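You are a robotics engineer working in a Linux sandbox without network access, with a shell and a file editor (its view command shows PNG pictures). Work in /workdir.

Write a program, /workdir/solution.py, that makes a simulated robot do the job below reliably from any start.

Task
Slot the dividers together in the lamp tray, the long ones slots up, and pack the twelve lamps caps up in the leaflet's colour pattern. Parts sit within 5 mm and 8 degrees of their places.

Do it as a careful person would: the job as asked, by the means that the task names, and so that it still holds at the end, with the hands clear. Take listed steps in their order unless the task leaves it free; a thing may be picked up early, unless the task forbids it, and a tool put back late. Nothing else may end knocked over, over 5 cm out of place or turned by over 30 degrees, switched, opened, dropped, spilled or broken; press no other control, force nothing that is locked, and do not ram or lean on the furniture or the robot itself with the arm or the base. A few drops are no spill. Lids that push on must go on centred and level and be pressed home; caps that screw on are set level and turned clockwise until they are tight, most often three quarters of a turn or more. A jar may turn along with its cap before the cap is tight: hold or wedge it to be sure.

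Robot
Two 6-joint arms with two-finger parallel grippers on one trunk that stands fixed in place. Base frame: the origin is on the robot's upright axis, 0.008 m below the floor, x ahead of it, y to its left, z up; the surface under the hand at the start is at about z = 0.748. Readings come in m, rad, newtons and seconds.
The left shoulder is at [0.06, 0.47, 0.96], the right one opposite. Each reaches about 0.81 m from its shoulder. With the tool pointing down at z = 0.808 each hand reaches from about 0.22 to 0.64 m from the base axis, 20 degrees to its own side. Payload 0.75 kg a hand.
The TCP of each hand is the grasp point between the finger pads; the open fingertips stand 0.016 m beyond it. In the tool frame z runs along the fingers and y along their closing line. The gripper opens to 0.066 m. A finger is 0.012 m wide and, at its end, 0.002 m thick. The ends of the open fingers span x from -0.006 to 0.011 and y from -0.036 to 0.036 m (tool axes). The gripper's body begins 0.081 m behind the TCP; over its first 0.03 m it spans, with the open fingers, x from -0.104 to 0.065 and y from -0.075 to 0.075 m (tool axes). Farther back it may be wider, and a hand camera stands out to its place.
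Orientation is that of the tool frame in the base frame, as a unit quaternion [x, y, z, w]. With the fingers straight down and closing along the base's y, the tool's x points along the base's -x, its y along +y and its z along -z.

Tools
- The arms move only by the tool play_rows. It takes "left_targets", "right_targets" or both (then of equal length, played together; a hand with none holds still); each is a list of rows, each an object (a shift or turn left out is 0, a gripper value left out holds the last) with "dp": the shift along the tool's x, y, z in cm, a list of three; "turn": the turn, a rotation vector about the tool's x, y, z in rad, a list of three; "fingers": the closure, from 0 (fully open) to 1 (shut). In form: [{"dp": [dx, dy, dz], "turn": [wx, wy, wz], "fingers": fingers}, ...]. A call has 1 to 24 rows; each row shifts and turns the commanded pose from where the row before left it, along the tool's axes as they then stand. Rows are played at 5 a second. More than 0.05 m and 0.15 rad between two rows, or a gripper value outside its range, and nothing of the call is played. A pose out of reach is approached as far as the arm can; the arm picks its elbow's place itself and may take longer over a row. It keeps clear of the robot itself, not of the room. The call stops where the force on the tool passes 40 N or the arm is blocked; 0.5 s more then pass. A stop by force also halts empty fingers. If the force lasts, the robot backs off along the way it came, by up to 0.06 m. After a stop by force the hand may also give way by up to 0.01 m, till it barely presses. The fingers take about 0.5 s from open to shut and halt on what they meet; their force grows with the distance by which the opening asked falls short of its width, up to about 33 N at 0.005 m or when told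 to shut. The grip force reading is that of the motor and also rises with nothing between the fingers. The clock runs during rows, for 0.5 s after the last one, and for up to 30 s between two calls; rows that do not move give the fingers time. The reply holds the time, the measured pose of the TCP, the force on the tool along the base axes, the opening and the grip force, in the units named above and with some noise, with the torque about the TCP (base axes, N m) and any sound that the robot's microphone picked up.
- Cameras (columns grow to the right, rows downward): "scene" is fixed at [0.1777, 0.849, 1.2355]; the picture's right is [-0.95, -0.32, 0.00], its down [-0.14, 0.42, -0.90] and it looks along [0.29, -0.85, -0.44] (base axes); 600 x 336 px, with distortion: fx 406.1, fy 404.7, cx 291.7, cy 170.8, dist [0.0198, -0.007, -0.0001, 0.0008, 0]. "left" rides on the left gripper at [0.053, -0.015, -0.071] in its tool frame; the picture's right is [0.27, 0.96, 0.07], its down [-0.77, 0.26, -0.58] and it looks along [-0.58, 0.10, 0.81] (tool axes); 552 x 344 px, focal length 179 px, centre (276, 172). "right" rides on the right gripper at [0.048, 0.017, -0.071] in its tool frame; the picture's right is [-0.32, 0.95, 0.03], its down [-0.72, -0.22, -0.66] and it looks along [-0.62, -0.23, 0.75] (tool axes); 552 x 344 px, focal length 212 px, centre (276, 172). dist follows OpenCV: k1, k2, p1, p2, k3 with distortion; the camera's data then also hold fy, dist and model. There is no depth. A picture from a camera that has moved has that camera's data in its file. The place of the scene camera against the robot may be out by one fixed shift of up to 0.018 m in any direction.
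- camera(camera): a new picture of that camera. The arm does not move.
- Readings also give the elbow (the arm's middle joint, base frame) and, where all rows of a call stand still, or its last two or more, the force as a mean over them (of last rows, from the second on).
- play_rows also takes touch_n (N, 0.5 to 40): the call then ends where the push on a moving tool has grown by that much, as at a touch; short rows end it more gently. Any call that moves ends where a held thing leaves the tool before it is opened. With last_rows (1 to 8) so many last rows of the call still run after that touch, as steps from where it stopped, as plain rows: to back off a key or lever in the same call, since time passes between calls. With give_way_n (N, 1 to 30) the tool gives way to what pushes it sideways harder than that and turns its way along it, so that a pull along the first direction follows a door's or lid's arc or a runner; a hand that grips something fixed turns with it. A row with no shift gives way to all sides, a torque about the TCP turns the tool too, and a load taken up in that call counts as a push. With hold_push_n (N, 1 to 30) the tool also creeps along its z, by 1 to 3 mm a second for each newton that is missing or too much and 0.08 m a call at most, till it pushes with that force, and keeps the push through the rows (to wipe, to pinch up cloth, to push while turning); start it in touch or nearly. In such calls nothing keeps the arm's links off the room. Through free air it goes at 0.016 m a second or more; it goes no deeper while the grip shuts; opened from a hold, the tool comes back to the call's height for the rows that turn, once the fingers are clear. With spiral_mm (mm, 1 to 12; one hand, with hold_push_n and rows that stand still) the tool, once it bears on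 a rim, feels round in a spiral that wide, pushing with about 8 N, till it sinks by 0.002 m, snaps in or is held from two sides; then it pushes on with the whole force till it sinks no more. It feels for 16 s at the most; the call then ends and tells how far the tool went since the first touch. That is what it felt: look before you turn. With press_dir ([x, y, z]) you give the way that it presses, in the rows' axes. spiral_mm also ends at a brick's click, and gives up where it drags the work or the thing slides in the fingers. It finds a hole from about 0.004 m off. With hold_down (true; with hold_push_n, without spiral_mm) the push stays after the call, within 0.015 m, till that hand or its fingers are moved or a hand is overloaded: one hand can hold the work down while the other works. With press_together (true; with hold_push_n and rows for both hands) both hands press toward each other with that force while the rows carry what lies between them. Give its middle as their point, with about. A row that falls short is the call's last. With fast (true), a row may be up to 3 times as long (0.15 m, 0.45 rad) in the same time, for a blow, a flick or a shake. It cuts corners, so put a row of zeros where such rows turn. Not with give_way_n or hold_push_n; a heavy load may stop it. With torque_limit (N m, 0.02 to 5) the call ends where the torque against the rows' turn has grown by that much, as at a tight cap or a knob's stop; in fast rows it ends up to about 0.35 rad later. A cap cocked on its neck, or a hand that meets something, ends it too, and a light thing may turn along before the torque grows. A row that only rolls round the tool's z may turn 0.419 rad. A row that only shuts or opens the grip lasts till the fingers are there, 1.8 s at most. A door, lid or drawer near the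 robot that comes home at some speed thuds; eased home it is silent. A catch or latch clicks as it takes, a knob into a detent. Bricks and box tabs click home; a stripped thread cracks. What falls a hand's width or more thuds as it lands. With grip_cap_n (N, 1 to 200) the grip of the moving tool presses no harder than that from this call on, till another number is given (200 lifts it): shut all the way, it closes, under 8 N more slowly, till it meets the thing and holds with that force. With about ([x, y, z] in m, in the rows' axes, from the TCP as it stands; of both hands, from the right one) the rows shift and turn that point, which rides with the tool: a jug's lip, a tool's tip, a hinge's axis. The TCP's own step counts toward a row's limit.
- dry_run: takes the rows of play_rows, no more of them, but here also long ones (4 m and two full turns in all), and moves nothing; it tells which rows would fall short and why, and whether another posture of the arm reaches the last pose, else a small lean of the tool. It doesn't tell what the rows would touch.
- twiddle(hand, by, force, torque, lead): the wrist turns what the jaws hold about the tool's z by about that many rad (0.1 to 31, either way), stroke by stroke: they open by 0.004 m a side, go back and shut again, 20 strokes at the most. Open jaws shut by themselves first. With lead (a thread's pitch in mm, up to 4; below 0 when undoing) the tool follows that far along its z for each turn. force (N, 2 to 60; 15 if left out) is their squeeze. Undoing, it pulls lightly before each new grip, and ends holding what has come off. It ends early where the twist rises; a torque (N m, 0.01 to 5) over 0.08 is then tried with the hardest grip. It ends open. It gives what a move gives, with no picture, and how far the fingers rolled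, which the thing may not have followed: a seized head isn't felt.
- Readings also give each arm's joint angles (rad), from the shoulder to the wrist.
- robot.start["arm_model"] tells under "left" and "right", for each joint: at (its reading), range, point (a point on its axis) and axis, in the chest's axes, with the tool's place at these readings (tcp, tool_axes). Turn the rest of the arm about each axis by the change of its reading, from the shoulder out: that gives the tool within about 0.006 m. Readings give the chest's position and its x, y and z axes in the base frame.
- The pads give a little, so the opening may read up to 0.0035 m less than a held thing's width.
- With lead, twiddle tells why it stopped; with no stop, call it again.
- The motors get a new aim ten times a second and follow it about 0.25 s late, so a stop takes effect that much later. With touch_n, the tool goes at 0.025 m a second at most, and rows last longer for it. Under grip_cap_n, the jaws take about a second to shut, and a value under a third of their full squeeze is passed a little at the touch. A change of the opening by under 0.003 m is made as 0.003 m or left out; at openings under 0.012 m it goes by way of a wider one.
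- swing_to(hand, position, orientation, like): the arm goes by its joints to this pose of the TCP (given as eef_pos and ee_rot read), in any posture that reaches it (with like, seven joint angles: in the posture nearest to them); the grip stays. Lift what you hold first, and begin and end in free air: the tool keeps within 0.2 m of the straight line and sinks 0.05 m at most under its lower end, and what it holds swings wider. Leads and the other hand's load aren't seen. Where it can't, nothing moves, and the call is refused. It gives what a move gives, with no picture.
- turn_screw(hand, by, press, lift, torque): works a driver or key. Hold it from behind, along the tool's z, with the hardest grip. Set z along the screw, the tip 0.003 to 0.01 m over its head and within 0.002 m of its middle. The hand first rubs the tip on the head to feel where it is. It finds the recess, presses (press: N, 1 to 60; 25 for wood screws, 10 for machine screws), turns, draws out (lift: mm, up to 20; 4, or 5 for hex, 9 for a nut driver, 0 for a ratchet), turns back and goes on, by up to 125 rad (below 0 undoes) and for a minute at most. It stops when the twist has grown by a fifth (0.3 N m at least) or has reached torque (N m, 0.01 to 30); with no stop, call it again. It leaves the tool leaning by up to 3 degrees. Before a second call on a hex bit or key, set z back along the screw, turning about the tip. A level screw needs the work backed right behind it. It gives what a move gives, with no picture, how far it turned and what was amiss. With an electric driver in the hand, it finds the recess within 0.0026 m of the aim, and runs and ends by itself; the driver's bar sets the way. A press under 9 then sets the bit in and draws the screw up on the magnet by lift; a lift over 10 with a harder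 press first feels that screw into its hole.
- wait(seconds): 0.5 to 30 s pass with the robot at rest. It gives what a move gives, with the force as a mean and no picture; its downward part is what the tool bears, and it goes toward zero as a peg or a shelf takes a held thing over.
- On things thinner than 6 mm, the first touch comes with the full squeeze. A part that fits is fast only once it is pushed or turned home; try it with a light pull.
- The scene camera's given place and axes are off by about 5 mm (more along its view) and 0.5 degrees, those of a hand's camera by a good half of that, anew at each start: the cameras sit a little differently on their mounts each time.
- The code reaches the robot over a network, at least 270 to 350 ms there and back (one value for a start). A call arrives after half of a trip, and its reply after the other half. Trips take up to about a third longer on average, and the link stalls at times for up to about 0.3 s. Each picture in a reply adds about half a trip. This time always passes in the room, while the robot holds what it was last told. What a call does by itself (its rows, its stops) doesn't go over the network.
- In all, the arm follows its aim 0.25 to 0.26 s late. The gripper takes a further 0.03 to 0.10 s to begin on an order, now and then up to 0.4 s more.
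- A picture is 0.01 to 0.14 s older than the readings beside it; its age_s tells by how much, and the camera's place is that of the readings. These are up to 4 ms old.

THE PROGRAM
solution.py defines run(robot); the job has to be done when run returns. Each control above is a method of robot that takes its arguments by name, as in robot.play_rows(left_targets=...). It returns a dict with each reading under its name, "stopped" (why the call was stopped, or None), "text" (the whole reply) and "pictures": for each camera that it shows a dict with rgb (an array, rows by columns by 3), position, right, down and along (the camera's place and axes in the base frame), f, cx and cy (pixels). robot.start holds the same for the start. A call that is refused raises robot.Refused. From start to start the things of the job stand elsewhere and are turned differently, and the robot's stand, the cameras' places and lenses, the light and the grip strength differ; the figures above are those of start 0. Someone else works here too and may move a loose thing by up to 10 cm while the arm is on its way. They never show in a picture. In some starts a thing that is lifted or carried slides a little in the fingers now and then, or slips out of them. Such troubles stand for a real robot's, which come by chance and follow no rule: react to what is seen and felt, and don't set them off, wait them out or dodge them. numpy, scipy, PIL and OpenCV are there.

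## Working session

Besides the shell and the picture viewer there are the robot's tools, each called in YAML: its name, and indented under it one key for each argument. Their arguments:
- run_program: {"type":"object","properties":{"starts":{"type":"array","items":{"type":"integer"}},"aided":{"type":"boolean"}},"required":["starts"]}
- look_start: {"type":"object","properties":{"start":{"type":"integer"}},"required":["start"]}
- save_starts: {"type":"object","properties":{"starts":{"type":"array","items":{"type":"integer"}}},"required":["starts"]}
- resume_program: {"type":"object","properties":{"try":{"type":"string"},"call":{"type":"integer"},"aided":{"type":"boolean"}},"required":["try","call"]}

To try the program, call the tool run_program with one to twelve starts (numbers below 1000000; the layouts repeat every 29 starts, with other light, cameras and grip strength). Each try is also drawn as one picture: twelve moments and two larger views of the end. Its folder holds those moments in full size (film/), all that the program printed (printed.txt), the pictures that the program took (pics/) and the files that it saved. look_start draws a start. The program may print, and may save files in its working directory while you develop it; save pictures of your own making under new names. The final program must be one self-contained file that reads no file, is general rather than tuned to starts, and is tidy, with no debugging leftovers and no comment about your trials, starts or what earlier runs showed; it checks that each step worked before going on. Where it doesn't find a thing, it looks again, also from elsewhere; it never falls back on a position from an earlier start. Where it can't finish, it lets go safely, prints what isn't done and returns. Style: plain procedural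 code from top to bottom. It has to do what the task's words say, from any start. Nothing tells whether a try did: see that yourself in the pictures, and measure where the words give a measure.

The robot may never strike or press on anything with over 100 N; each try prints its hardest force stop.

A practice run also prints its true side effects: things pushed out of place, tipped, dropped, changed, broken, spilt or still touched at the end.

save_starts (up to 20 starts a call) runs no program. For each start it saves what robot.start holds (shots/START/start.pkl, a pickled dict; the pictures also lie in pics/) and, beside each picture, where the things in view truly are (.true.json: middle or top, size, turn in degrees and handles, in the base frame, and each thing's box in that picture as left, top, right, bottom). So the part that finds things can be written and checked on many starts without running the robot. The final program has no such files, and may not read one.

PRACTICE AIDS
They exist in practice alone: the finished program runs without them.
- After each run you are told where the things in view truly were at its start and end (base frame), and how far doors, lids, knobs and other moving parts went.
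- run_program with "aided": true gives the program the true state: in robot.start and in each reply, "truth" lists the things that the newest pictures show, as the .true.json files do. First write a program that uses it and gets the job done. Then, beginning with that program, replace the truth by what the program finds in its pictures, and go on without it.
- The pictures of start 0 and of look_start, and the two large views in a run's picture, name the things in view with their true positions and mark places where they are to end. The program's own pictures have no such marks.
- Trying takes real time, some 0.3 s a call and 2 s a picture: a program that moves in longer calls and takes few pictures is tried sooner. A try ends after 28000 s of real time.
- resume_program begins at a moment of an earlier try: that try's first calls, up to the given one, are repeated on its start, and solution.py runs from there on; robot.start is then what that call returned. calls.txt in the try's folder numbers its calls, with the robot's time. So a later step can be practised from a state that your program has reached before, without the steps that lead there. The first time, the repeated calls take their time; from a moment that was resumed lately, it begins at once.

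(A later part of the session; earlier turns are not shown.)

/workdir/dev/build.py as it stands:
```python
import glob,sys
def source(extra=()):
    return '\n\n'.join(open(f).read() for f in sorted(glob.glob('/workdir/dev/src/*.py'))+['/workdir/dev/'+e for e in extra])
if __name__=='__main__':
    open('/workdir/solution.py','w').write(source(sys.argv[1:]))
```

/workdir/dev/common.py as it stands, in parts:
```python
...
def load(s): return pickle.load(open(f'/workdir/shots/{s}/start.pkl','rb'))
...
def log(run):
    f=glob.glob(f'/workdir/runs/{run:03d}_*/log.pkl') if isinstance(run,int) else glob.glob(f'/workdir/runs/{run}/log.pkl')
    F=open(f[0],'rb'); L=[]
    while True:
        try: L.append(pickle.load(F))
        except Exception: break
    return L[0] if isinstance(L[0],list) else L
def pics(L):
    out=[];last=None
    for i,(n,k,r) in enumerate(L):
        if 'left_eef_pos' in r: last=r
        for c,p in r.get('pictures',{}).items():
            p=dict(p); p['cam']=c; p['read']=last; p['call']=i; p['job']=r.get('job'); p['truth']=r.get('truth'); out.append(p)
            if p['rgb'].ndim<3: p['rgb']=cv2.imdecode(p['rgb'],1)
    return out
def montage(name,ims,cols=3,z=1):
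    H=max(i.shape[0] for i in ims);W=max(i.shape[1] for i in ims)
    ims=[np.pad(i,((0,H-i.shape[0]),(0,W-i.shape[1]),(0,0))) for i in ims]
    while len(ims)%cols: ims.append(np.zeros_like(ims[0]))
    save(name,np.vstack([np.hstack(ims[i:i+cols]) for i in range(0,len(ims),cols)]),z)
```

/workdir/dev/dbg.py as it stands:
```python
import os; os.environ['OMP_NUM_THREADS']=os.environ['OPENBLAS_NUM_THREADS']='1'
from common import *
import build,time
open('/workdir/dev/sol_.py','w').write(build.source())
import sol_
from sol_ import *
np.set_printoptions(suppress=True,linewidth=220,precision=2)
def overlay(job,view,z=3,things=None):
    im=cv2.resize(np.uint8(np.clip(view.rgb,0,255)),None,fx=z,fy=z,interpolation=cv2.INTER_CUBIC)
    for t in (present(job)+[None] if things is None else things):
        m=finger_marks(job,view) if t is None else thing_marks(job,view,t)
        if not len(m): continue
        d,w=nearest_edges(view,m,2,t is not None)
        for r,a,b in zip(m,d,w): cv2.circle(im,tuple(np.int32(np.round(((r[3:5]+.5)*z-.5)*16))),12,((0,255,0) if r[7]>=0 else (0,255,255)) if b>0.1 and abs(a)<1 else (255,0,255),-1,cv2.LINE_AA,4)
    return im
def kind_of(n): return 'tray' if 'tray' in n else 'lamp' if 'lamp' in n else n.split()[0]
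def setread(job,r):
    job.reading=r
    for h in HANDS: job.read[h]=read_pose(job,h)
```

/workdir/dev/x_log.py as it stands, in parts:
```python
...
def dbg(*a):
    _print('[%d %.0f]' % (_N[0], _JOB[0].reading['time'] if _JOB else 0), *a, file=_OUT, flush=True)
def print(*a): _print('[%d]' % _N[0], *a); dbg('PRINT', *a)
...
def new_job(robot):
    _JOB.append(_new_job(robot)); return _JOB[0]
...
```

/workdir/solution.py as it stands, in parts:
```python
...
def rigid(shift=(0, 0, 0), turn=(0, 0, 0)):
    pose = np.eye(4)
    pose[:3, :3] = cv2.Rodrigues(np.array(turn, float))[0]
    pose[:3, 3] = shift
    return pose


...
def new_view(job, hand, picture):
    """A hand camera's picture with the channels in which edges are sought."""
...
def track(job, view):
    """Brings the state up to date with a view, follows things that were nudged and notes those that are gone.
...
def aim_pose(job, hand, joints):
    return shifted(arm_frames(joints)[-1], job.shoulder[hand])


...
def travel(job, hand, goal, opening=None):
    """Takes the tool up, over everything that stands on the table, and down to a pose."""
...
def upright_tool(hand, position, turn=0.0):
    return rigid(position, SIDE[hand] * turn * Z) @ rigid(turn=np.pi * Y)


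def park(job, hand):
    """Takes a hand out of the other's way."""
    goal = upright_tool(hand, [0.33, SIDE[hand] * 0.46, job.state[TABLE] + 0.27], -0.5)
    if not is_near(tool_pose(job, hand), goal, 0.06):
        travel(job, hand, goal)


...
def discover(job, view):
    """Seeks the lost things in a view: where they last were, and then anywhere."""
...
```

```bash
cd /workdir/runs; head -c 14000 013_start38/out.txt | cut -c1-210; tail -1 013_start38/out.txt
```

```text
[5 7]   look l look_at 6.7s o66.0 tray 0.98/233 1226
[7 17]   look l look_at 2.2s o66.0 tray 0.92/165 1237
[9 22]   look l look_at 0.3s o66.0 tray 0.00/0 1237
[11 26]   look l look_at 0.4s o66.0 tray 1.00/130 1237
[13 30]   look l look_at 0.5s o66.0 tray 0.88/97 1237
[15 34]   look l look_at 0.7s o66.0 tray 0.85/13 1237
[18 44]   look r look_at 1.0s o66.0 tray 0.99/353 1239
[20 48]   look r look_at 0.9s o66.0 tray 0.96/202 123b
[22 52]   look r look_at 0.8s o66.0 tray 0.00/0 123c
[24 56]   look r look_at 0.5s o66.0 tray 0.99/242 123c
[26 60]   look r look_at 0.6s o66.0 tray 0.98/300 123c
[28 65]   look r look_at 3.7s o66.0 tray 0.86/139 122c
[31 76]   look l look_at 2.7s o66.0 tray 0.89/145 123c
[34 83]   look r look_at 0.4s o66.0 tray 0.83/108 123c
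[36 88]   look r look_at 0.5s o66.0 tray 1.00/131 123c
[39 95]   look l look_at 0.4s o66.0 tray 0.00/0 123c
[42 104]   look r look_at 0.3s o66.0 tray 0.00/0 123c
[44 106]   look r look_at 0.3s o66.0 tray 0.00/0 123c
[44 106] MOVE long divider #1 right  margin 9.0 tilt 30 [387.2 112.3 806.9] [ 437.7 -151.4  806. ]
[46 111]   look r look_at 2.6s o66.0 tray 1.00/151 it 0.98/97 tilt 0.0 pad [-93.3   8.6 217.3] ang -16.6 | true [2.7 1.3 0.8] 0 short#5 LOST
[49 118]   look r close_in 2.1s o27.9 tray 0.00/0 it 0.95/97 tilt 0.0 pad [-20.2  -1.   72.8] ang -29.4 | true [2.7 1.1 0.7] 0
[51 122]   look r close_in 2.0s o27.9 tray 0.00/0 it 0.95/100 tilt 0.1 pad [-20.8   0.8  40.9] ang -29.7 | true [2.8 1.1 0.6] 0
[52 126]    settle 1 [1.2 1.9 3.3] -> [-0.   0.5  2.5]
[54 127]   look r take 2.1s o2.7 tray 0.00/0 it 0.93/60 tilt 0.3 pad [-19.   -0.4  41.7] ang -30.1 | true [2.9 1.3 0.7] 0
[56 132]   look r take 2.4s o2.7 tray 0.00/0 it 0.91/60 tilt 0.1 pad [-19.1  -0.5  41.5] ang -29.7 | true [2.6 0.8 0.4] 0
[58 138]   look r watch 2.3s o2.7 tray 1.00/206 it 0.91/59 tilt 0.3 pad [-19.   -0.5  41.3] ang -29.5 | true [0.5 0.  0.1] 0
[60 143]   look r watch 2.4s o2.7 tray 1.00/246 it 0.97/60 tilt 0.2 pad [-19.   -0.5  41.6] ang -29.8 | true [1.1 0.2 0.9] 0
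[61 147]    settle 1 [-0.9  0.5 -5.4] -> [-0.8  0.  -2.5]
[62 148]    down [1.5 0.1 0.5] F [3.2 2.8 6.6]
[63 150]    down [1.8 0.1 0.9] F [3.7 3.  5.4]
[64 151]    down [1.7 0.8 0.6] F [2.1 2.1 5.1]
[65 153]    down [1.5 1.4 1.5] F [4.7 2.3 5.7]
[66 154]    down [1.2 0.8 1. ] F [4.2 3.  5.7]
[67 156]    down [1.  0.5 1.3] F [4.5 1.6 4.9]
[68 156]   look r put 2.0s o2.7 tray 0.98/336 it 0.57/60 tilt 0.3 pad [-19.1  -0.5  41.7] ang -29.9 | true [0.8 0.4 0.3] 0 low#1 0.57/60
[70 160]   look r put 2.4s o13.6 tray 0.96/298 it 0.61/64 tilt 0.2 pad [-20.1  -0.4  42.2] ang -30.0 | true [ 0.6 -0.6  0.9] 0
[72 165]   look r confirm 2.3s o13.6 tray 1.00/392 it 0.98/80 tilt 0.2 pad [-19.   -2.  137.6] ang -30.3 | true [ 0.5 -0.8  1. ] 0
[72 165] END [0.4 0.1 0.2] tray [ 420.  -125.3] empty 16
[75 174]   look l look_at 2.9s o66.0 tray 0.88/155 it 0.73/34 tilt 0.2 pad [412.1 229.7 309.2] ang -0.0 | true [ 0.6 -0.9  0.8] 0
[77 179]   look l look_at 2.8s o66.0 tray 0.90/164 it 0.93/37 tilt 0.3 pad [400.2 228.  308.4] ang -0.2 | true [ 0.6 -1.1  0.7] 0
[79 184]   look l look_at 2.6s o66.0 tray 0.92/142 it 0.96/43 tilt 0.3 pad [355.8 228.6 307.7] ang -0.0 | true [ 0.7 -1.1  0.6] 0
[81 189]   look l look_at 2.4s o66.0 tray 0.97/240 it 0.95/81 tilt 0.3 pad [337.7 134.  307. ] ang 0.2 | true [ 0.6 -1.2  0.7] 0
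[83 194]   look l look_at 2.5s o66.0 tray 0.87/168 it 0.99/49 tilt 0.3 pad [257.  293.1 308.7] ang 0.2 | true [ 0.7 -1.2  0.7] 0 short#5 found
[83 194] MOVE long divider #2 right  margin 9.0 tilt -30 [421.8  88.5 803.8] [ 388.2 -155.4  802.6]
[86 206]   look r take 0.4s o27.5 tray 1.00/41 it 1.00/92 tilt 0.1 pad [-32.5   3.3 133.1] ang 30.2 | true [ 2.5 -0.3  0.8] 0
[88 209]   look r close_in 0.4s o27.5 tray 0.96/26 it 0.98/100 tilt 0.1 pad [-30.9   1.9  72.1] ang 29.7 | true [ 2.4 -0.2  0.8] 0
[90 211]   look r close_in 0.3s o27.5 tray 0.00/0 it 0.98/133 tilt 0.1 pad [-31.7   1.4  40.6] ang 29.5 | true [ 2.4 -0.1  0.7] 0
[93 216]    settle 3 [1.7 1.4 3.7] -> [-0.2  0.2 -1.4]
[95 217]   look r take 0.3s o2.7 tray 0.00/0 it 1.00/77 tilt 0.0 pad [-30.    0.3  45.9] ang 30.2 | true [2.5 0.2 0.9] 0
[97 221]   look r take 0.4s o2.7 tray 0.00/0 it 1.00/77 tilt 0.2 pad [-30.    0.3  45.8] ang 30.2 | true [ 2.5 -0.2  0.9] 0
[99 225]   look r watch 0.5s o2.7 tray 1.00/332 it 0.91/77 tilt 0.3 pad [-30.    0.3  45.8] ang 30.2 | true [1.2 0.5 1.1] 0
[101 228]   look r watch 0.5s o2.7 tray 1.00/417 it 0.86/77 tilt 0.3 pad [-30.    0.3  45.8] ang 30.3 | true [0.8 0.1 1. ] 0
[102 231]    settle 1 [-0.6 -0.  -7.7] -> [-0.6 -0.3 -4.3]
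[103 232]    down [0.8 1.  0.8] F [4.3 0.9 7.1]
[104 234]    down [0.7 1.6 2.3] F [2.2 2.2 6.9]
[105 236]    down [1.2 1.3 2.4] F [2.  2.1 6. ]
[106 237]    down [0.3 0.5 1.5] F [3.1 2.7 5.9]
[107 239]    down [1.2 0.2 1.6] F [3.8 2.1 5.7]
[108 240]    down [1.  0.6 2.1] F [-2.4 -1.6  6.5]
[109 240]   look r put 0.3s o2.7 tray 1.00/478 it 0.93/78 tilt 0.3 pad [-30.    0.2  45.9] ang 30.3 | true [1.  0.5 0.9] 0
[111 242]   look r put 0.5s o13.6 tray 0.99/409 it 0.93/87 tilt 0.2 pad [-30.9   0.6  45. ] ang 30.5 | true [1.2 0.3 1.2] 0
[113 246]   look r confirm 0.3s o13.6 tray 1.00/381 it 0.98/71 tilt 0.2 pad [-30.3   1.2 132.2] ang 30.6 | true [1.  0.3 0.8] 0
[113 246] END [0.4 0.1 0.2] tray [ 420.1 -124.8] empty 15
[113 246] MOVE short divider #4 right  margin 9.0 tilt 0 [ 284.5 -333.8  806.1] [433.3 -77.6 805.2]
[116 255]   look r take 0.5s o27.5 tray 1.00/113 it 1.00/112 tilt 0.2 pad [ -0.   -3.  134.2] ang -0.1 | true [-0.6  0.6  0.9] 0
[118 258]   look r close_in 0.6s o27.5 tray 1.00/83 it 1.00/117 tilt 0.2 pad [-0.6 -1.7 79.4] ang -0.1 | true [-0.7  0.5  0.7] 0
[120 261]   look r close_in 0.6s o27.5 tray 0.73/15 it 0.97/120 tilt 0.1 pad [ 0.2 -2.6 47.1] ang -0.0 | true [-0.7  0.3  0.8] 0
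[123 266]    settle 3 [-2.3 -1.3 -2.8] -> [-1.3 -0.5 -1.1]
[125 268]   look r take 0.7s o2.7 tray 1.00/29 it 0.95/71 tilt 0.4 pad [ 0.  -0.2 45. ] ang 0.1 | true [-0.2  0.9  0.9] 0
[127 272]   look r take 0.6s o2.7 tray 1.00/134 it 0.88/54 tilt 11.4 pad [-1.9 -1.1 38.1] ang -11.4 | true [-0.4  1.3 -5.8] 1
[129 278]   look r watch 0.8s o2.7 tray 0.99/369 it 0.84/71 tilt 11.8 pad [-0.  -0.3 43.9] ang 0.8 | true [ 1.1 -0.2  0. ] 11
[131 281]   look r put 0.7s o2.7 tray 1.00/346 it 0.83/72 tilt 12.2 pad [ 0.2 -0.1 44.7] ang 1.2 | true [ 1. -0.  1.] 11
[133 284]   look r watch 0.7s o2.7 tray 0.99/443 it 0.91/72 tilt 0.1 pad [ 0.4 -0.  45. ] ang 1.3 | true [1.4 0.2 1.3] 1
[135 287]   look r watch 0.5s o2.7 tray 0.98/450 it 0.94/72 tilt 0.7 pad [ 0.3  0.  45.4] ang 1.1 | true [ 0.6 -0.2  1.5] 2
[136 290]    settle 1 [2.1 2.7 2.6] -> [-0.5  0.1  4.7]
[137 291]    down [-1.3 -1.9 -6.4] F [-6.4 -7.2  1.6]
[138 292]    down [-0.8 -1.6 -3.6] F [4.1 4.9 5.4]
[139 294]    down [-1.1 -2.2 -5. ] F [4.3 3.6 4.6]
[140 295]    down [-1.6 -2.3 -3.7] F [5.  4.2 5.6]
[141 296]    down [-1.4 -2.2 -4.2] F [4.9 3.6 6.1]
[142 298]    down [-1.8 -0.8  0.5] F [ 6.3  8.1 12.4]
[143 298]   look r put 0.5s o2.7 tray 0.97/259 it 0.99/62 tilt 1.4 pad [ 0.5 -0.1 46.1] ang 2.5 | true [1.  0.1 2.1] 1
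[145 301]   look r put 0.5s o13.6 tray 0.96/250 it 0.98/72 tilt 0.3 pad [-0.6  0.6 45.4] ang 1.4 | true [0.2 0.9 1.5] 0
[147 305]   look r confirm 0.7s o13.6 tray 0.98/449 it 1.00/88 tilt 0.2 pad [ -0.9   0.7 135.7] ang 1.2 | true [0.3 0.8 1.3] 0
[147 305] END [ 0.6 -0.2  0.8] tray [ 419.9 -125.5] empty 14
[147 305] MOVE short divider #3 right  margin 9.0 tilt 0 [ 321.6 -315.1  806.5] [ 422.8 -126.1  805.1]
[149 311]   look r take 0.5s o27.5 tray 0.99/111 it 1.00/122 tilt 0.0 pad [  0.1   0.1 132.2] ang 0.1 | true [-1.   0.7  0.6] 0
[151 314]   look r close_in 0.6s o27.5 tray 1.00/81 it 1.00/114 tilt 0.0 pad [-0.4 -2.6 77.8] ang 0.2 | true [-1.   0.7  0.6] 0
[153 317]   look r close_in 0.5s o27.5 tray 1.00/37 it 0.96/127 tilt 0.1 pad [-0.6 -1.1 45.3] ang 0.2 | true [-1.1  0.6  0.6] 0
[154 319]    settle 1 [-1.3  0.  -1. ] -> [-0.2 -0.5 -0.5]
[156 321]   look r take 0.5s o2.7 tray 0.99/67 it 1.00/72 tilt 0.4 pad [ 0.4 -0.2 45.1] ang 0.2 | true [-1.5  0.5  0.7] 0
[158 325]   look r take 0.7s o2.7 tray 1.00/126 it 0.89/55 tilt 10.2 pad [-1.2 -1.1 37.7] ang -10.3 | true [-0.5  1.2 -6.4] 0
[160 331]   look r watch 0.8s o2.7 tray 1.00/341 it 0.84/72 tilt 11.0 pad [ 1.1 -0.3 44.3] ang 0.7 | true [ 1.4 -0.3 -0.5] 10
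[162 334]   look r put 0.7s o2.7 tray 1.00/324 it 0.80/72 tilt 11.4 pad [ 0.9 -0.1 45.1] ang 1.2 | true [0.8 0.4 0.8] 10
[164 337]   look r watch 0.7s o2.7 tray 1.00/397 it 0.90/72 tilt 0.1 pad [ 0.9 -0.1 45.4] ang 1.1 | true [1.3 0.5 1.1] 1
[166 340]   look r watch 0.7s o2.7 tray 1.00/396 it 0.95/72 tilt 0.5 pad [ 0.7 -0.  45.8] ang 0.8 | true [0.7 0.4 0.9] 1
[167 343]    settle 1 [ 2.8  2.  -1.8] -> [0.  0.6 1.1]
[168 344]    down [-0.4 -1.1 -1.8] F [3.9 2.7 6.2]
[169 346]    down [-1.3 -1.5 -2. ] F [4.1 2.6 6. ]
[170 347]    down [-1.4 -1.7 -3.7] F [2.1 0.4 4.6]
[171 348]    down [-1.1 -1.2 -3.2] F [3.8 2.9 5.2]
[172 350]    down [-1.1 -1.2 -1.6] F [4.1 4.1 6.1]
[173 352]    down [-1.2 -0.7  1.7] F [-1.  -1.8  9.1]
[174 352]   look r put 0.6s o2.7 tray 1.00/292 it 1.00/61 tilt 0.5 pad [ 0.6 -0.  46.3] ang 1.0 | true [0.9 0.6 1.6] 1
[176 354]   look r put 0.6s o13.6 tray 1.00/233 it 1.00/65 tilt 0.3 pad [ 0.1 -0.4 43. ] ang 1.5 | true [-0.1 -0.1  1.5] 0
[178 358]   look r confirm 0.4s o13.6 tray 1.00/409 it 1.00/88 tilt 0.2 pad [ -0.1  -0.5 136.2] ang 1.2 | true [-0.1 -0.3  1.2] 0
[178 358] END [ 0.8 -0.2  0.5] tray [ 419.3 -125.9] empty 13
[178 358] MOVE short divider #5 right  margin 9.0 tilt 0 [ 359.4 -296.4  806.2] [ 411.8 -174.4  805.2]
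[180 364]   look r take 0.5s o27.5 tray 0.99/165 it 1.00/123 tilt 0.1 pad [ -0.6  -0.2 133.2] ang 0.1 | true [-0.9  0.   0.9] 0
[182 367]   look r close_in 0.5s o27.5 tray 0.99/126 it 1.00/131 tilt 0.1 pad [-2.   0.1 76.4] ang 0.1 | true [-1.  -0.1  0.9] 0
[184 370]   look r close_in 0.5s o27.5 tray 1.00/109 it 0.97/131 tilt 0.1 pad [ 0.  -0.1 43.9] ang 0.2 | true [-1.1 -0.2  0.9] 0
[186 373]   look r take 0.4s o2.7 tray 0.95/40 it 0.94/70 tilt 0.4 pad [-0.2 -0.2 43.5] ang -0.0 | true [-1.2 -0.4  0.9] 0
[188 376]   look r take 0.4s o2.7 tray 1.00/105 it 1.00/70 tilt 0.6 pad [-0.1 -0.2 43.7] ang 0.2 | true [-0.5 -0.1  1.6] 1
[190 382]   look r watch 0.6s o2.7 tray 1.00/323 it 0.94/71 tilt 0.2 pad [-0.1 -0.1 43.8] ang 0.3 | true [ 0.2 -0.1  0.6] 0
[192 386]   look r watch 0.6s o2.7 tray 0.98/345 it 1.00/71 tilt 0.5 pad [-0.  -0.1 43.8] ang 0.5 | true [ 0.4 -0.1  1. ] 1
[193 388]    settle 1 [ 1.4  1.5 -3.7] -> [ 0.6  0.5 -1.5]
[194 390]    down [-1.3 -1.2 -3. ] F [5.2 5.1 4.4]
[195 391]    down [-0.1 -0.3 -0.6] F [3.  3.4 5.1]
[196 393]    down [-0.1 -0.2 -1.5] F [4.2 2.2 6.1]
[197 394]    down [-0.3 -0.6 -0.9] F [2.7 2.3 6.6]
[198 396]    down [-0.5 -0.9 -0.7] F [3.9 3.2 6.4]
[199 397]    down [0.  0.  1.2] F [-0.1 -1.3  7.5]
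[200 397]   look r put 0.4s o2.7 tray 0.96/189 it 0.99/59 tilt 0.5 pad [ 0.  -0.1 44.2] ang 0.9 | true [0.  0.1 1.6] 0
[202 400]   look r put 0.3s o13.6 tray 0.96/156 it 0.99/63 tilt 0.3 pad [ 0.1 -0.8 41.3] ang 0.9 | true [ 0.8 -0.   1.5] 0
[204 403]   look r confirm 0.3s o13.6 tray 0.99/363 it 1.00/86 tilt 0.2 pad [  0.3   0.3 136.9] ang 0.8 | true [ 0.6 -0.2  1. ] 0
[204 403] END [ 0.3 -0.   0.5] tray [ 419.  -126.3] empty 12
[204 403] MOVE yellow lamp #12 left  margin 8.0 tilt 48 [683.7 147.1 839.4] [481.3 -61.4 842.9]
[207 411]   look l look_at 0.2s o66.0 tray 0.00/0 it 0.94/63 tilt 0.0 pad [-99.6  58.5 228.2] ang -25.6 | true [-17.8  59.4   0.4] 0
[210 416]   look l close_in 0.4s o47.9 tray 0.00/0 it 0.57/91 tilt 0.0 pad [ -1.5  -0.  112.8] ang -47.8 | true [-18.   59.3   0.3] 0 low#7 0.51/89 low#12 0.57/91
[212 418]   look l close_in 0.2s o47.9 tray 0.00/0 it 0.79/114 tilt 0.0 pad [-0.6 -0.2 80.8] ang -47.8 | true [-17.8  59.3   0.2] 0
[214 421]   look l take 0.1s o24.1 tray 0.00/0 it 0.86/98 tilt 1.4 pad [-1.4  0.2 80.7] ang -49.1 | true [-17.8  59.4   0.4] 0
[216 425]   look l take 0.1s o24.1 tray 0.00/0 it 0.91/98 tilt 2.6 pad [-1.8  0.2 80.9] ang -49.4 | true [ -17.    59.4 -120.7] 0
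[218 429]   look l watch 0.3s o24.1 tray 1.00/43 it 0.84/99 tilt 0.3 pad [-1.9  0.2 80.9] ang -49.0 | true [ 145.2    2.4 -123.6] 0 low#6 0.21/19
[220 432]   look l watch 0.3s o24.1 tray 1.00/116 it 0.86/100 tilt 0.8 pad [-2.   0.1 81. ] ang -49.2 | true [147.1   0.2 -64.1] 0
[221 434]    settle 1 [ 2.  -1.3 -0.8] -> [ 0.9 -0.   0.5]
[222 436]    down [-0.5 -0.5 -0.6] F [ 4.5 -3.9  5.4]
[223 438]    down [ 0.  -0.7 -0.8] F [ 3.7 -3.9  3.9]
[224 439]    down [ 0.  -0.  -2.6] F [-4.6  3.   3.9]
[225 441]    down [-0.6 -1.   0.9] F [-0.2  0.1  6.1]
[226 441]   look l put 0.5s o24.1 tray 0.88/84 it 0.72/64 tilt 0.3 pad [-1.9  0.1 80.9] ang -49.4 | true [145.6   1.8  -3.3] 0
[228 443]   look l put 0.5s o38.1 tray 0.84/85 it 0.71/76 tilt 0.9 pad [-3.   0.6 79.2] ang -50.2 | true [145.2   2.5  -3.2] 0
[230 447]   look l confirm 0.4s o38.1 tray 0.99/141 it 0.23/26 tilt 0.9 pad [ -3.4   0.4 133.5] ang -49.8 | true [145.3   2.3  -3.2] 0 low#12 0.23/26
[232 450]   look l look_at 0.3s o66.0 tray 1.00/205 it 0.79/37 tilt 0.8 pad [-113.   -31.8  230.8] ang -26.5 | true [145.3   2.4  -3.2] 0
[232 450] END [ 0.9 -0.2  0.8] tray [ 418.8 -126.1] empty 11
[232 450] MOVE blue lamp #6 right  margin 9.0 tilt 40 [623.5 -63.6 840.2] [431.7 -53.9 843.7]
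[235 459]   look r look_at 0.2s o65.6 tray 1.00/29 it 0.94/52 tilt 0.0 pad [-84.5 -88.3 227.6] ang -25.5 | true [ 2.  -1.7  0.1] 0
[238 464]   look r close_in 0.2s o47.6 tray 0.00/0 it 0.82/109 tilt 0.0 pad [ -0.9  -1.7 109.8] ang -39.4 | true [ 2.  -1.7  0.1] 0
[240 466]   look r close_in 0.2s o47.6 tray 0.00/0 it 0.79/162 tilt 0.0 pad [-0.9 -1.9 79.1] ang -39.5 | true [ 2.2 -1.8  0.1] 0
[242 470]    settle 2 [0.9 1.9 3.4] -> [ 1.1 -0.2  1. ]
[244 471]   look r take 0.2s o23.8 tray 0.00/0 it 0.80/137 tilt 1.0 pad [-1.4 -0.8 82.3] ang -40.8 | true [ 0.9 -2.3  1.2] 1
[246 475]   look r take 0.2s o23.8 tray 0.00/0 it 0.77/139 tilt 1.3 pad [-1.8 -1.1 82.6] ang -40.9 | true [ 0.8 -2.7  1.2] 1
[248 479]   look r watch 0.3s o23.8 
[544 985] wall 886, in calls 757
```

View /workdir/runs/013_start38/film.png

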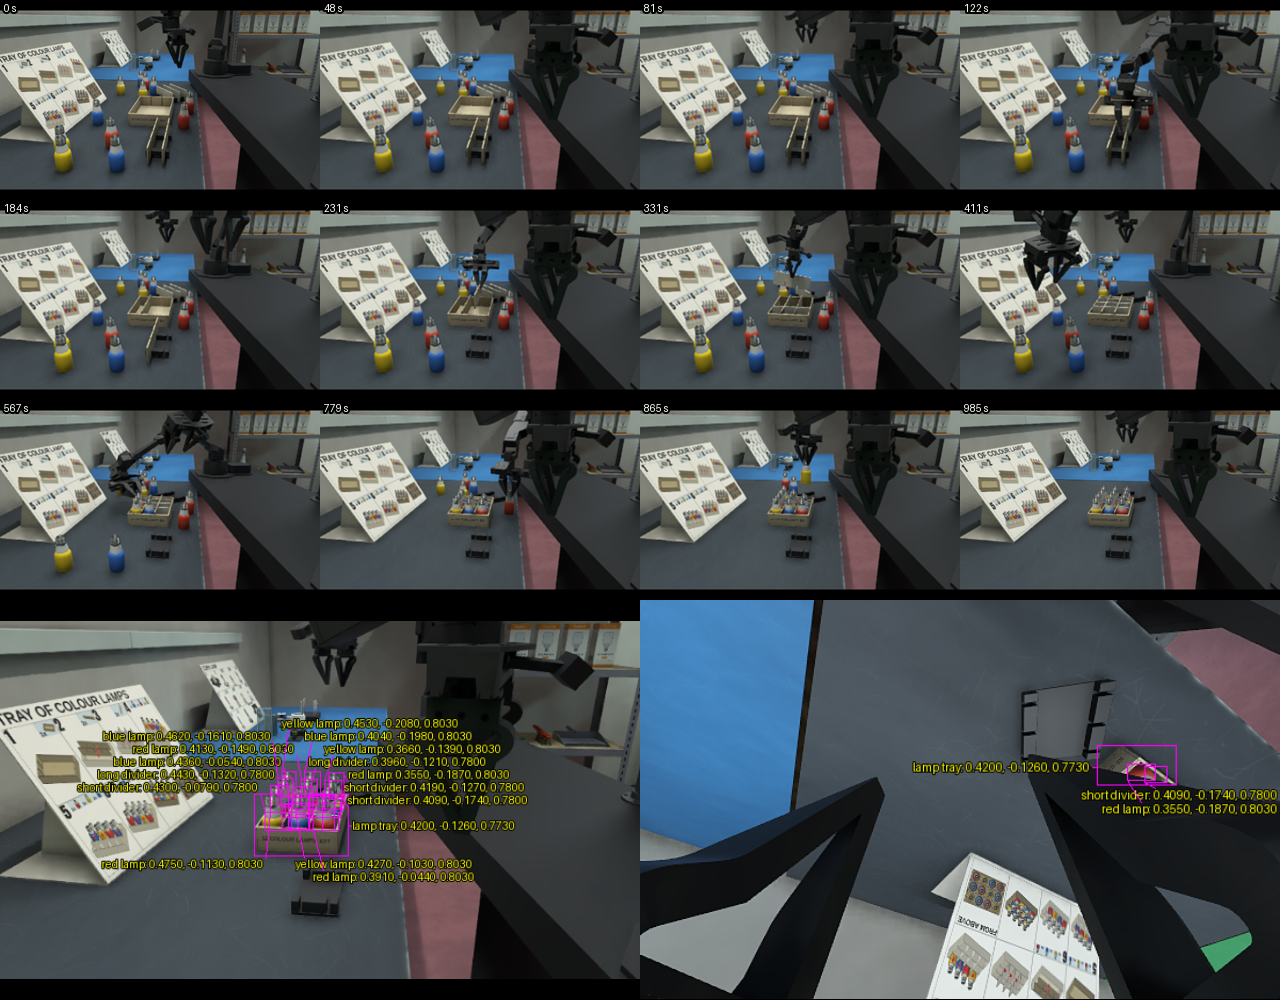

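```bash
cd /workdir/runs; tail -n +125 013_start38/out.txt | grep -E "MOVE|END|PRINT|LOST|found|low#|!!" | sed -E 's/ pad .*ang [-0-9.]+ \| true \[[^]]*\] [0-9]+//' | cut -c1-150 | head -90; echo; awk -F'[][ ]' '$2>=176 && $2<=206' 013_start31/out.txt | cut -c1-200
```

```text
[204 403] END [ 0.3 -0.   0.5] tray [ 419.  -126.3] empty 12
[204 403] MOVE yellow lamp #12 left  margin 8.0 tilt 48 [683.7 147.1 839.4] [481.3 -61.4 842.9]
[210 416]   look l close_in 0.4s o47.9 tray 0.00/0 it 0.57/91 tilt 0.0 low#7 0.51/89 low#12 0.57/91
[218 429]   look l watch 0.3s o24.1 tray 1.00/43 it 0.84/99 tilt 0.3 low#6 0.21/19
[230 447]   look l confirm 0.4s o38.1 tray 0.99/141 it 0.23/26 tilt 0.9 low#12 0.23/26
[232 450] END [ 0.9 -0.2  0.8] tray [ 418.8 -126.1] empty 11
[232 450] MOVE blue lamp #6 right  margin 9.0 tilt 40 [623.5 -63.6 840.2] [431.7 -53.9 843.7]
[260 496] END [ 0.8 -0.6  0.7] tray [ 418.6 -126.5] empty 10
[260 496] MOVE red lamp #9 right  margin 9.0 tilt 72 [550.  102.4 837.5] [ 475.2 -118.7  841. ]
[265 507]   look r close_in 0.2s o47.6 tray 0.00/0 it 0.39/48 tilt 0.0 low#9 0.39/48
[265 507] PRINT Setback: the red lamp isn't where it was
[266 510] MOVE red lamp #9 right  margin 9.0 tilt 72 [550.  102.6 837.5] [ 475.2 -118.7  841. ]
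[271 520]   look r close_in 0.2s o47.6 tray 0.00/0 it 0.22/38 tilt 0.0 low#9 0.22/38
[271 520] PRINT Setback: the red lamp isn't where it was
[272 523] MOVE red lamp #9 right  margin 9.0 tilt 72 [549.9 102.7 837.5] [ 475.2 -118.7  841. ]
[277 533]   look r close_in 0.3s o47.6 tray 0.00/0 it 0.55/57 tilt 0.0 low#9 0.55/57
[289 553]   look r watch 0.4s o22.8 tray 1.00/28 it 0.86/79 tilt 1.9 low#12 0.16/19
[306 582] END [ 1.4 -0.   0.4] tray [ 419.3 -126.7] empty 9
[306 582] MOVE red lamp #11 right  margin 9.0 tilt 0 [315.5   2.4 840.1] [389.6 -42.9 843.6]
[330 619] END [ 2.3 -0.6  0.6] tray [ 418.9 -126.4] empty 8
[330 619] MOVE yellow lamp #7 left  margin 5.6 tilt 32 [663.5 210.1 840.4] [ 423.6 -100.8  843.9]
[352 658]   look l put 0.7s o23.8 tray 1.00/162 it 0.38/50 tilt 0.1 low#6 0.50/68 low#7 0.38/50
[354 661]   look l put 0.7s o37.7 tray 1.00/154 it 0.55/49 tilt 0.5 low#6 0.49/64 low#7 0.55/49 low#12 0.55/49
[356 664]   look l confirm 0.4s o37.7 tray 1.00/172 it 0.74/54 tilt 0.6 low#12 0.33/37
[356 664] END [1.3 0.4 0.6] tray [ 419.1 -126.2] empty 7
[356 664] MOVE blue lamp #17 right  margin 9.0 tilt 0 [ 468.4 -550.1  840.1] [ 464.2 -159.   843.6]
[385 713] END [ 0.4 -0.2  0.3] tray [ 419.  -126.3] empty 6
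[385 713] MOVE blue lamp #8 left  margin 9.0 tilt 24 [527.6 224.1 840.7] [376.2 -91.5 844.1]
[411 756]   look l put 0.6s o38.4 tray 1.00/204 it 0.73/91 tilt 0.3 low#11 0.59/87
[413 760] END [ 0.7 -0.1  0.5] tray [ 418.9 -126.2] empty 5
[413 760] MOVE red lamp #10 right  margin 8.8 tilt 0 [ 270.5 -129.6  840.1] [ 416.3 -148.5  843.5]
[416 769]   look r take 0.5s o47.6 tray 1.00/241 it 0.97/69 tilt 0.0 low#6 0.50/14
[438 806] END [ 1.4 -0.5  0.6] tray [ 418.6 -126.2] empty 4
[438 806] MOVE yellow lamp #13 right  margin 9.0 tilt 0 [ 573.7 -420.3  840.1] [ 452.9 -206.1  843.5]
[462 846] END [ 1.3 -0.2  0.8] tray [ 418.9 -126.4] empty 3
[462 846] MOVE yellow lamp #14 right  margin 9.0 tilt -0 [ 459.1 -319.2  840.2] [ 364.2 -137.4  843.5]
[486 883] END [ 0.5 -0.2  0.6] tray [ 418.8 -126.5] empty 2
[486 883] MOVE blue lamp #16 right  margin 9.0 tilt 0 [ 404.6 -399.5  840.1] [ 405.8 -196.7  843.5]
[512 924] END [ 0.8 -0.1  0.4] tray [ 419.  -126.3] empty 1
[512 924] MOVE red lamp #15 right  margin 9.0 tilt 0 [ 446.3 -491.9  840.1] [ 358.1 -186.1  843.5]
[537 963] END [ 0.5 -0.1  0.5] tray [ 418.8 -126.5] empty 0
[544 985] PRINT Done: the dividers are slotted together and the lamps stand in the leaflet's pattern.

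[177 327]   look r put 0.6s o13.8 tray 1.00/91 it 0.91/65 tilt 0.4 pad [ 0.4  0.  44.6] ang -19.2 | true [ 3.6 11.1 -0.5] 0
[179 330]   look r confirm 0.6s o13.8 tray 0.97/376 it 1.00/83 tilt 0.2 pad [  0.9  -0.6 137.8] ang -19.3 | true [ 3.7 11.1 -0.5] 0
[179 330] END [ 0.8 -0.4  0.8] tray [454.7  24.4] empty 12
[179 330] MOVE blue lamp #12 left  margin 9.0 tilt -24 [380.4 -70.  832.1] [524.5  14.4 835.4]
[182 344]   look l take 0.4s o47.7 tray 1.00/290 it 0.85/44 tilt 0.6 pad [ -0.5   0.7 138.5] ang 23.9 | true [ 5.7 11.2 -2. ] 0
[184 346]   look l close_in 0.5s o47.7 tray 1.00/286 it 0.90/48 tilt 0.6 pad [ -1.1   1.  114.2] ang 23.6 | true [ 5.7 11.2 -2. ] 0
[186 348]   look l close_in 0.5s o47.7 tray 1.00/246 it 0.89/56 tilt 0.4 pad [-1.3 -0.2 83.4] ang 23.9 | true [ 5.7 11.2 -2. ] 0
[187 351]    settle 1 [1.3 0.1 0.6] -> [0.9 0.7 0.9]
[189 352]   look l take 0.4s o24.2 tray 0.96/221 it 0.98/34 tilt 0.7 pad [ 0.2 -1.4 82.8] ang 23.3 | true [ 5.9 10.4 -1.6] 1
[190 352]    !! stopped in row 6 (left hand): the held thing left the tool; the commanded pose is now the measured one []
[190 356] PRINT Setback: the left arm stopped: stopped in row 6 (left hand): the held thing left the tool; the commanded pose is now the measured one
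[195 367]   look r look_at 0.8s o65.8 tray 1.00/226 it 0.94/52 tilt 89.6 pad [ 206.5 -204.1    1.5] ang 90.0 | true [ 4.5 11.4  0.5] 91 lamp#12 found
[195 367] MOVE blue lamp #12 left  margin 7.9 tilt -40 [277.9 -29.9 768.1] [525.5  17.2 833.1]
[198 380]   look l look_at 0.6s o65.9 tray 0.99/276 it 0.89/56 tilt 91.6 pad [ 175.5 -104.5   89.9] ang 83.4 | true [ 4.4 11.2 -0.1] 91
[200 386] PRINT Setback: the left arm stopped: out of reach
[201 388] MOVE blue lamp #12 left  margin 7.4 tilt -40 [277.9 -29.5 767.5] [525.5  17.8 833.2]
[204 396]   look l look_at 0.3s o65.9 tray 0.99/272 it 0.90/56 tilt 91.8 pad [ 178.5 -105.6   89.5] ang 83.8 | true [ 4.3 11.2  0.2] 91
[206 402] PRINT Setback: the left arm stopped: out of reach
```

```bash
cd /workdir/dev; python3 - <<'E'
from common import *
L=log('013_start31')
for i in (188,190,200): print(i,L[i][0],len(list(L[i][1].values())[0]),L[i][2]['text'][:900],'\n')
P=[p for p in pics(L) if 186<=p['call']<=199]; print([p['call'] for p in P])
montage('a.png',[p['rgb'] for p in P][:6],3,.8)
E
```

```text
188 play_rows 2 time: 352.2
left_eef_pos: [0.379, -0.0689, 0.8255]
left_ee_rot: [0.727, -0.66, 0.17, 0.087]
left_contact_force: [-7.5, 9.0, 0.9]
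left_mean force: [-9.43, 14.09, 1.61]
left_ft_torque: [-0.33, -0.13, 0.07]
left_opening: 0.0242
left_finger_force: 31.9
left_joint angles: [1.012, 0.874, 0.0, 1.021, 0.096, 0.869, 2.63]
left_elbow: [0.202, 0.2421, 1.1071]
right_eef_pos: [0.3424, -0.4493, 1.0136]
right_ee_rot: [-0.231, 0.973, -0.001, -0.005]
right_contact_force: [13.1, 1.9, 1.6]
right_mean force: [11.98, 1.87, 1.52]
right_ft_torque: [0.14, -0.32, -0.04]
right_opening: 0.0138
right_finger_force: 0.0
right_joint angles: [0.075, -0.229, 0.0, 1.976, -0.003, 1.407, -0.391]
right_elbow: [0.05, -0.4709, 1.2661]
left joints allow a turn about the tool's z of: [5.585, -0.349]
chest position: [-0.0, 0.0, 0.9601]
chest axes: [[1.0, 0.0, 0.0], [0.0, 1.0, 0.0], [0.0, 0.0, 1.0]] 

190 play_rows 10 time: 355.6
left_eef_pos: [0.3827, -0.0681, 0.907]
left_ee_rot: [0.735, -0.652, 0.169, 0.081]
left_contact_force: [-9.4, 15.1, -4.3]
left_ft_torque: [-0.24, -0.28, 0.01]
left_opening: 0.0
left_finger_force: 25.0
left_joint angles: [1.012, 0.798, 0.0, 0.887, 0.068, 1.084, 2.681]
left_elbow: [0.1961, 0.2531, 1.1272]
right_eef_pos: [0.3424, -0.4493, 1.0137]
right_ee_rot: [-0.231, 0.973, -0.001, -0.005]
right_contact_force: [3.2, 0.5, 2.1]
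right_ft_torque: [-0.01, 0.29, -0.02]
right_opening: 0.0138
right_finger_force: 0.1
right_joint angles: [0.075, -0.229, 0.0, 1.976, -0.003, 1.407, -0.391]
right_elbow: [0.05, -0.4709, 1.2661]
left joints allow a turn about the tool's z of: [5.585, -0.349]
chest position: [-0.0, 0.0, 0.9601]
chest axes: [[1.0, 0.0, 0.0], [0.0, 1.0, 0.0], [0.0, 0.0, 1.0]]
stopped in row 6 (left hand): the held thing left the tool; the commanded pose is now the measured one 

200 play_rows 9 time: 385.9
left_eef_pos: [0.2577, -0.0428, 0.8384]
left_ee_rot: [0.35, 0.822, -0.12, 0.433]
left_contact_force: [-0.8, -2.6, 4.3]
left_ft_torque: [0.05, -0.23, 0.33]
left_opening: 0.0479
left_finger_force: 0.0
left_joint angles: [1.398, 0.585, 0.0, 1.806, -1.628, 0.564, 1.993]
left_elbow: [0.0971, 0.2579, 1.177]
left hand out of reach, approached as far as the arm can: row 5 (row 5: the arm would meet the robot's body; short by 0.004 m and 0.0 rad)
right_eef_pos: [0.3435, -0.4469, 1.0104]
right_ee_rot: [-0.232, 0.973, 0.001, -0.013]
right_contact_force: [12.8, 1.7, 3.7]
right_ft_torque: [0.04, 0.38, -0.07]
right_opening: 0.0658
right_finger_force: 0.0
right_joint angles: [0.082, -0.213, 0.0, 1.97, -0.002, 1.41, -0.389]
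right_elbow: [0.0551, -0.47, 1.266]
left joints allow a turn about the tool's z of: [0.524, -1.047]
chest position: [-0.0, 0.0, 0.9601]
chest axes: [[1.0, 0.0, 0.0], [0.0 

[186, 189, 195, 198]
```

View /workdir/view/a.png

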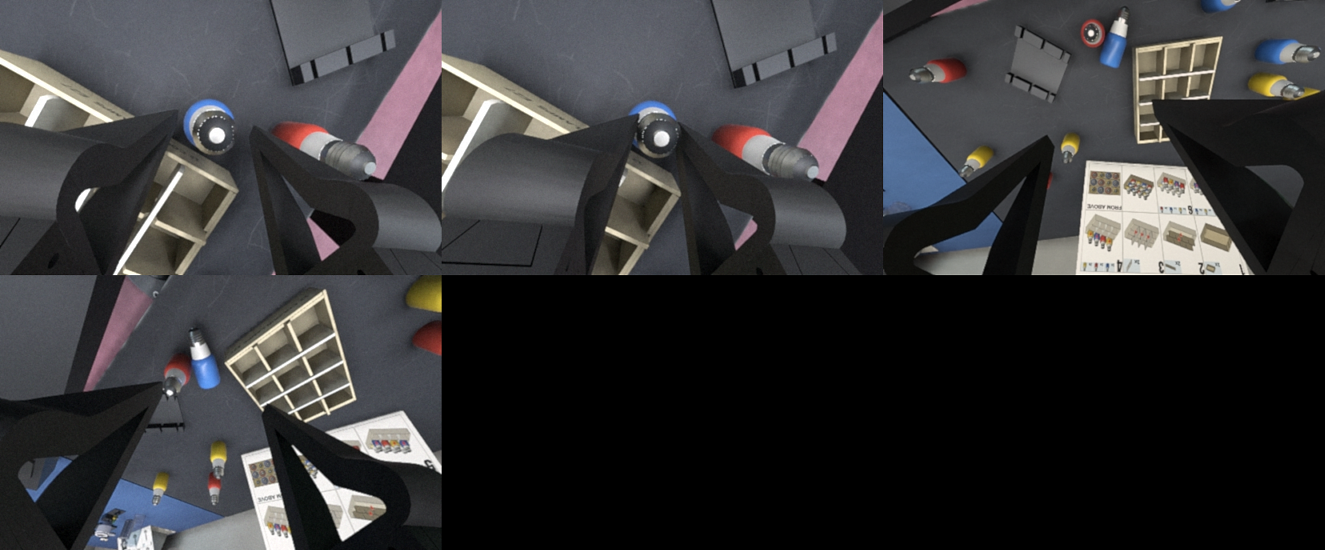

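```bash
cd /workdir/dev; cp ../solution.py good_013.py; cat > x_probe.py <<'E'
def run(robot):
    job = new_job(robot); park(job, 'right'); hand = 'left'
    travel(job, hand, upright_tool(hand, [.36, .1, 1.0]))
    A = aim_pose(job, hand, job.aim[hand])
    for tilt, yaw in ((0, 0), (0, -1.57), (0.9, 0), (0.9, -1.2)):
      for z in (.8, 1.0):
        for y in (-.06, 0, .1, .2, .3):
            poses = [A] + [rigid([x, y, z], yaw * Z) @ rigid(turn=(np.pi - tilt) * Y) for x in np.arange(.36, 0.01, -.015)]
            rows = [dict(dp=(100 * s[:3]).tolist(), turn=s[3:].tolist()) for s in map(step_between, poses, poses[1:])]
            try: t = robot.dry_run(left_targets=rows)['text']
            except robot.Refused as e: t = str(e)
            dbg(tilt, yaw, z, y, repr(t[:200]))
E
python3 build.py x_probe.py x_log.py
cat > ov.py <<'E'
# ov.py RUN call... : replay the looks at these calls, draw overlays
from dbg import *
import sys
def replay(p,disc=True):
    job=SimpleNamespace(**pickle.loads(p['job'])); 
    for k,v in vars(new_job(SimpleNamespace(start=load(0)))).items(): vars(job).setdefault(k,v)
    v=new_view(job,p['cam'],p); ok=track(job,v)
    if ok and disc: discover(job,v)
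    return job,v
if __name__=='__main__':
    P={p['call']:p for p in pics(log(sys.argv[1]))}; ims=[]; z=float(os.environ.get('Z',1.5))
    for c in map(int,sys.argv[2:]):
        job,v=replay(P[c]); print(c,' '.join('#%d %.2f/%d%s'%(i,t.support,t.shown,'L'*t.lost) for i,t in enumerate(job.things) if t.shown>3))
        ims.append(overlay(job,v,z,job.things+[None])[:int(float(os.environ.get('H',240))*z)])
    montage('a.png',ims,2 if z>1.1 else 3,1)
E
python3 ov.py 013_start38 127 210 230 271 352 46
```

```text
127 #0 1.00/134 #1 0.97/35 #2 1.00/5 #4 0.88/54 #5 0.93/113 #6 0.94/61 #14 0.93/92 #16 0.92/13
210 #7 0.51/89 #12 0.57/91
230 #0 0.99/141 #1 0.98/44 #2 1.00/23 #3 1.00/69 #5 1.00/103 #6 0.80/107 #12 0.23/26 #13 0.98/35 #14 0.93/36 #15 0.90/16 #16 0.96/47
271 #7 0.80/10 #8 0.90/62 #9 0.22/38
352 #0 1.00/162 #1 0.95/38 #2 0.98/36 #3 0.84/22 #4 0.90/10 #5 0.99/78 #6 0.50/68 #7 0.38/50 #9 1.00/8 #11 0.33/11 #12 0.61/54 #13 0.93/22 #16 0.00/4
46 #0 1.00/151 #1 0.98/97 #2 0.96/93 #5 0.00/28L #6 0.88/70 #7 0.94/35 #8 0.86/41 #9 0.97/33
```

run_program:
  starts: [31]
  aided: true

```text
start 31: the program ran to its end; ended at 22 s after 44 calls; force stops 0; side effects: none; picture: runs/014_start31/film.png
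truly, at the start (base frame, m): lamp tray middle [0.462, 0.041, 0.764], turned 169.0 degrees; long divider middle [0.311, 0.307, 0.772], turned -106.0 degrees; long divider middle [0.35, 0.296, 0.772], turned -106.0 degrees; short divider middle [0.285, -0.243, 0.772], turned 134.0 degrees; short divider middle [0.314, -0.215, 0.772], turned 134.0 degrees; short divider middle [0.343, -0.187, 0.772], turned 134.0 degrees; red lamp middle [0.256, -0.387, 0.79], turned -177.0 degrees; blue lamp middle [0.41, 0.459, 0.79], turned 98.0 degrees; yellow lamp middle [0.499, 0.242, 0.79], turned 25.0 degrees; red lamp middle [0.58, 0.233, 0.79], turned 77.0 degrees; blue lamp middle [0.387, -0.064, 0.79], turned 162.0 degrees; yellow lamp middle [0.56, 0.326, 0.79], turned 20.0 degrees; red lamp middle [0.294, -0.079, 0.79], turned -153.0 degrees; blue lamp middle [0.312, 0.143, 0.79], turned 141.0 degrees; yellow lamp middle [0.462, -0.476, 0.79], turned -66.0 degrees; red lamp middle [0.599, -0.357, 0.79], turned 159.0 degrees
truly, at the end (base frame, m): lamp tray middle [0.462, 0.041, 0.764], turned 169.0 degrees; long divider middle [0.311, 0.307, 0.772], turned -106.0 degrees; long divider middle [0.35, 0.296, 0.772], turned -106.0 degrees; short divider middle [0.285, -0.243, 0.772], turned 134.0 degrees; short divider middle [0.314, -0.215, 0.772], turned 134.0 degrees; short divider middle [0.343, -0.187, 0.772], turned 134.0 degrees; red lamp middle [0.256, -0.387, 0.79], turned -177.0 degrees; blue lamp middle [0.41, 0.459, 0.79], turned 98.0 degrees; yellow lamp middle [0.499, 0.242, 0.79], turned 25.0 degrees; red lamp middle [0.58, 0.233, 0.79], turned 77.0 degrees; blue lamp middle [0.387, -0.064, 0.79], turned 162.0 degrees; yellow lamp middle [0.56, 0.326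, 0.79], turned 20.0 degrees; red lamp middle [0.294, -0.079, 0.79], turned -153.0 degrees; blue lamp middle [0.312, 0.143, 0.79], turned 141.0 degrees; yellow lamp middle [0.462, -0.476, 0.79], turned -66.0 degrees; red lamp middle [0.599, -0.357, 0.79], turned 159.0 degrees
```

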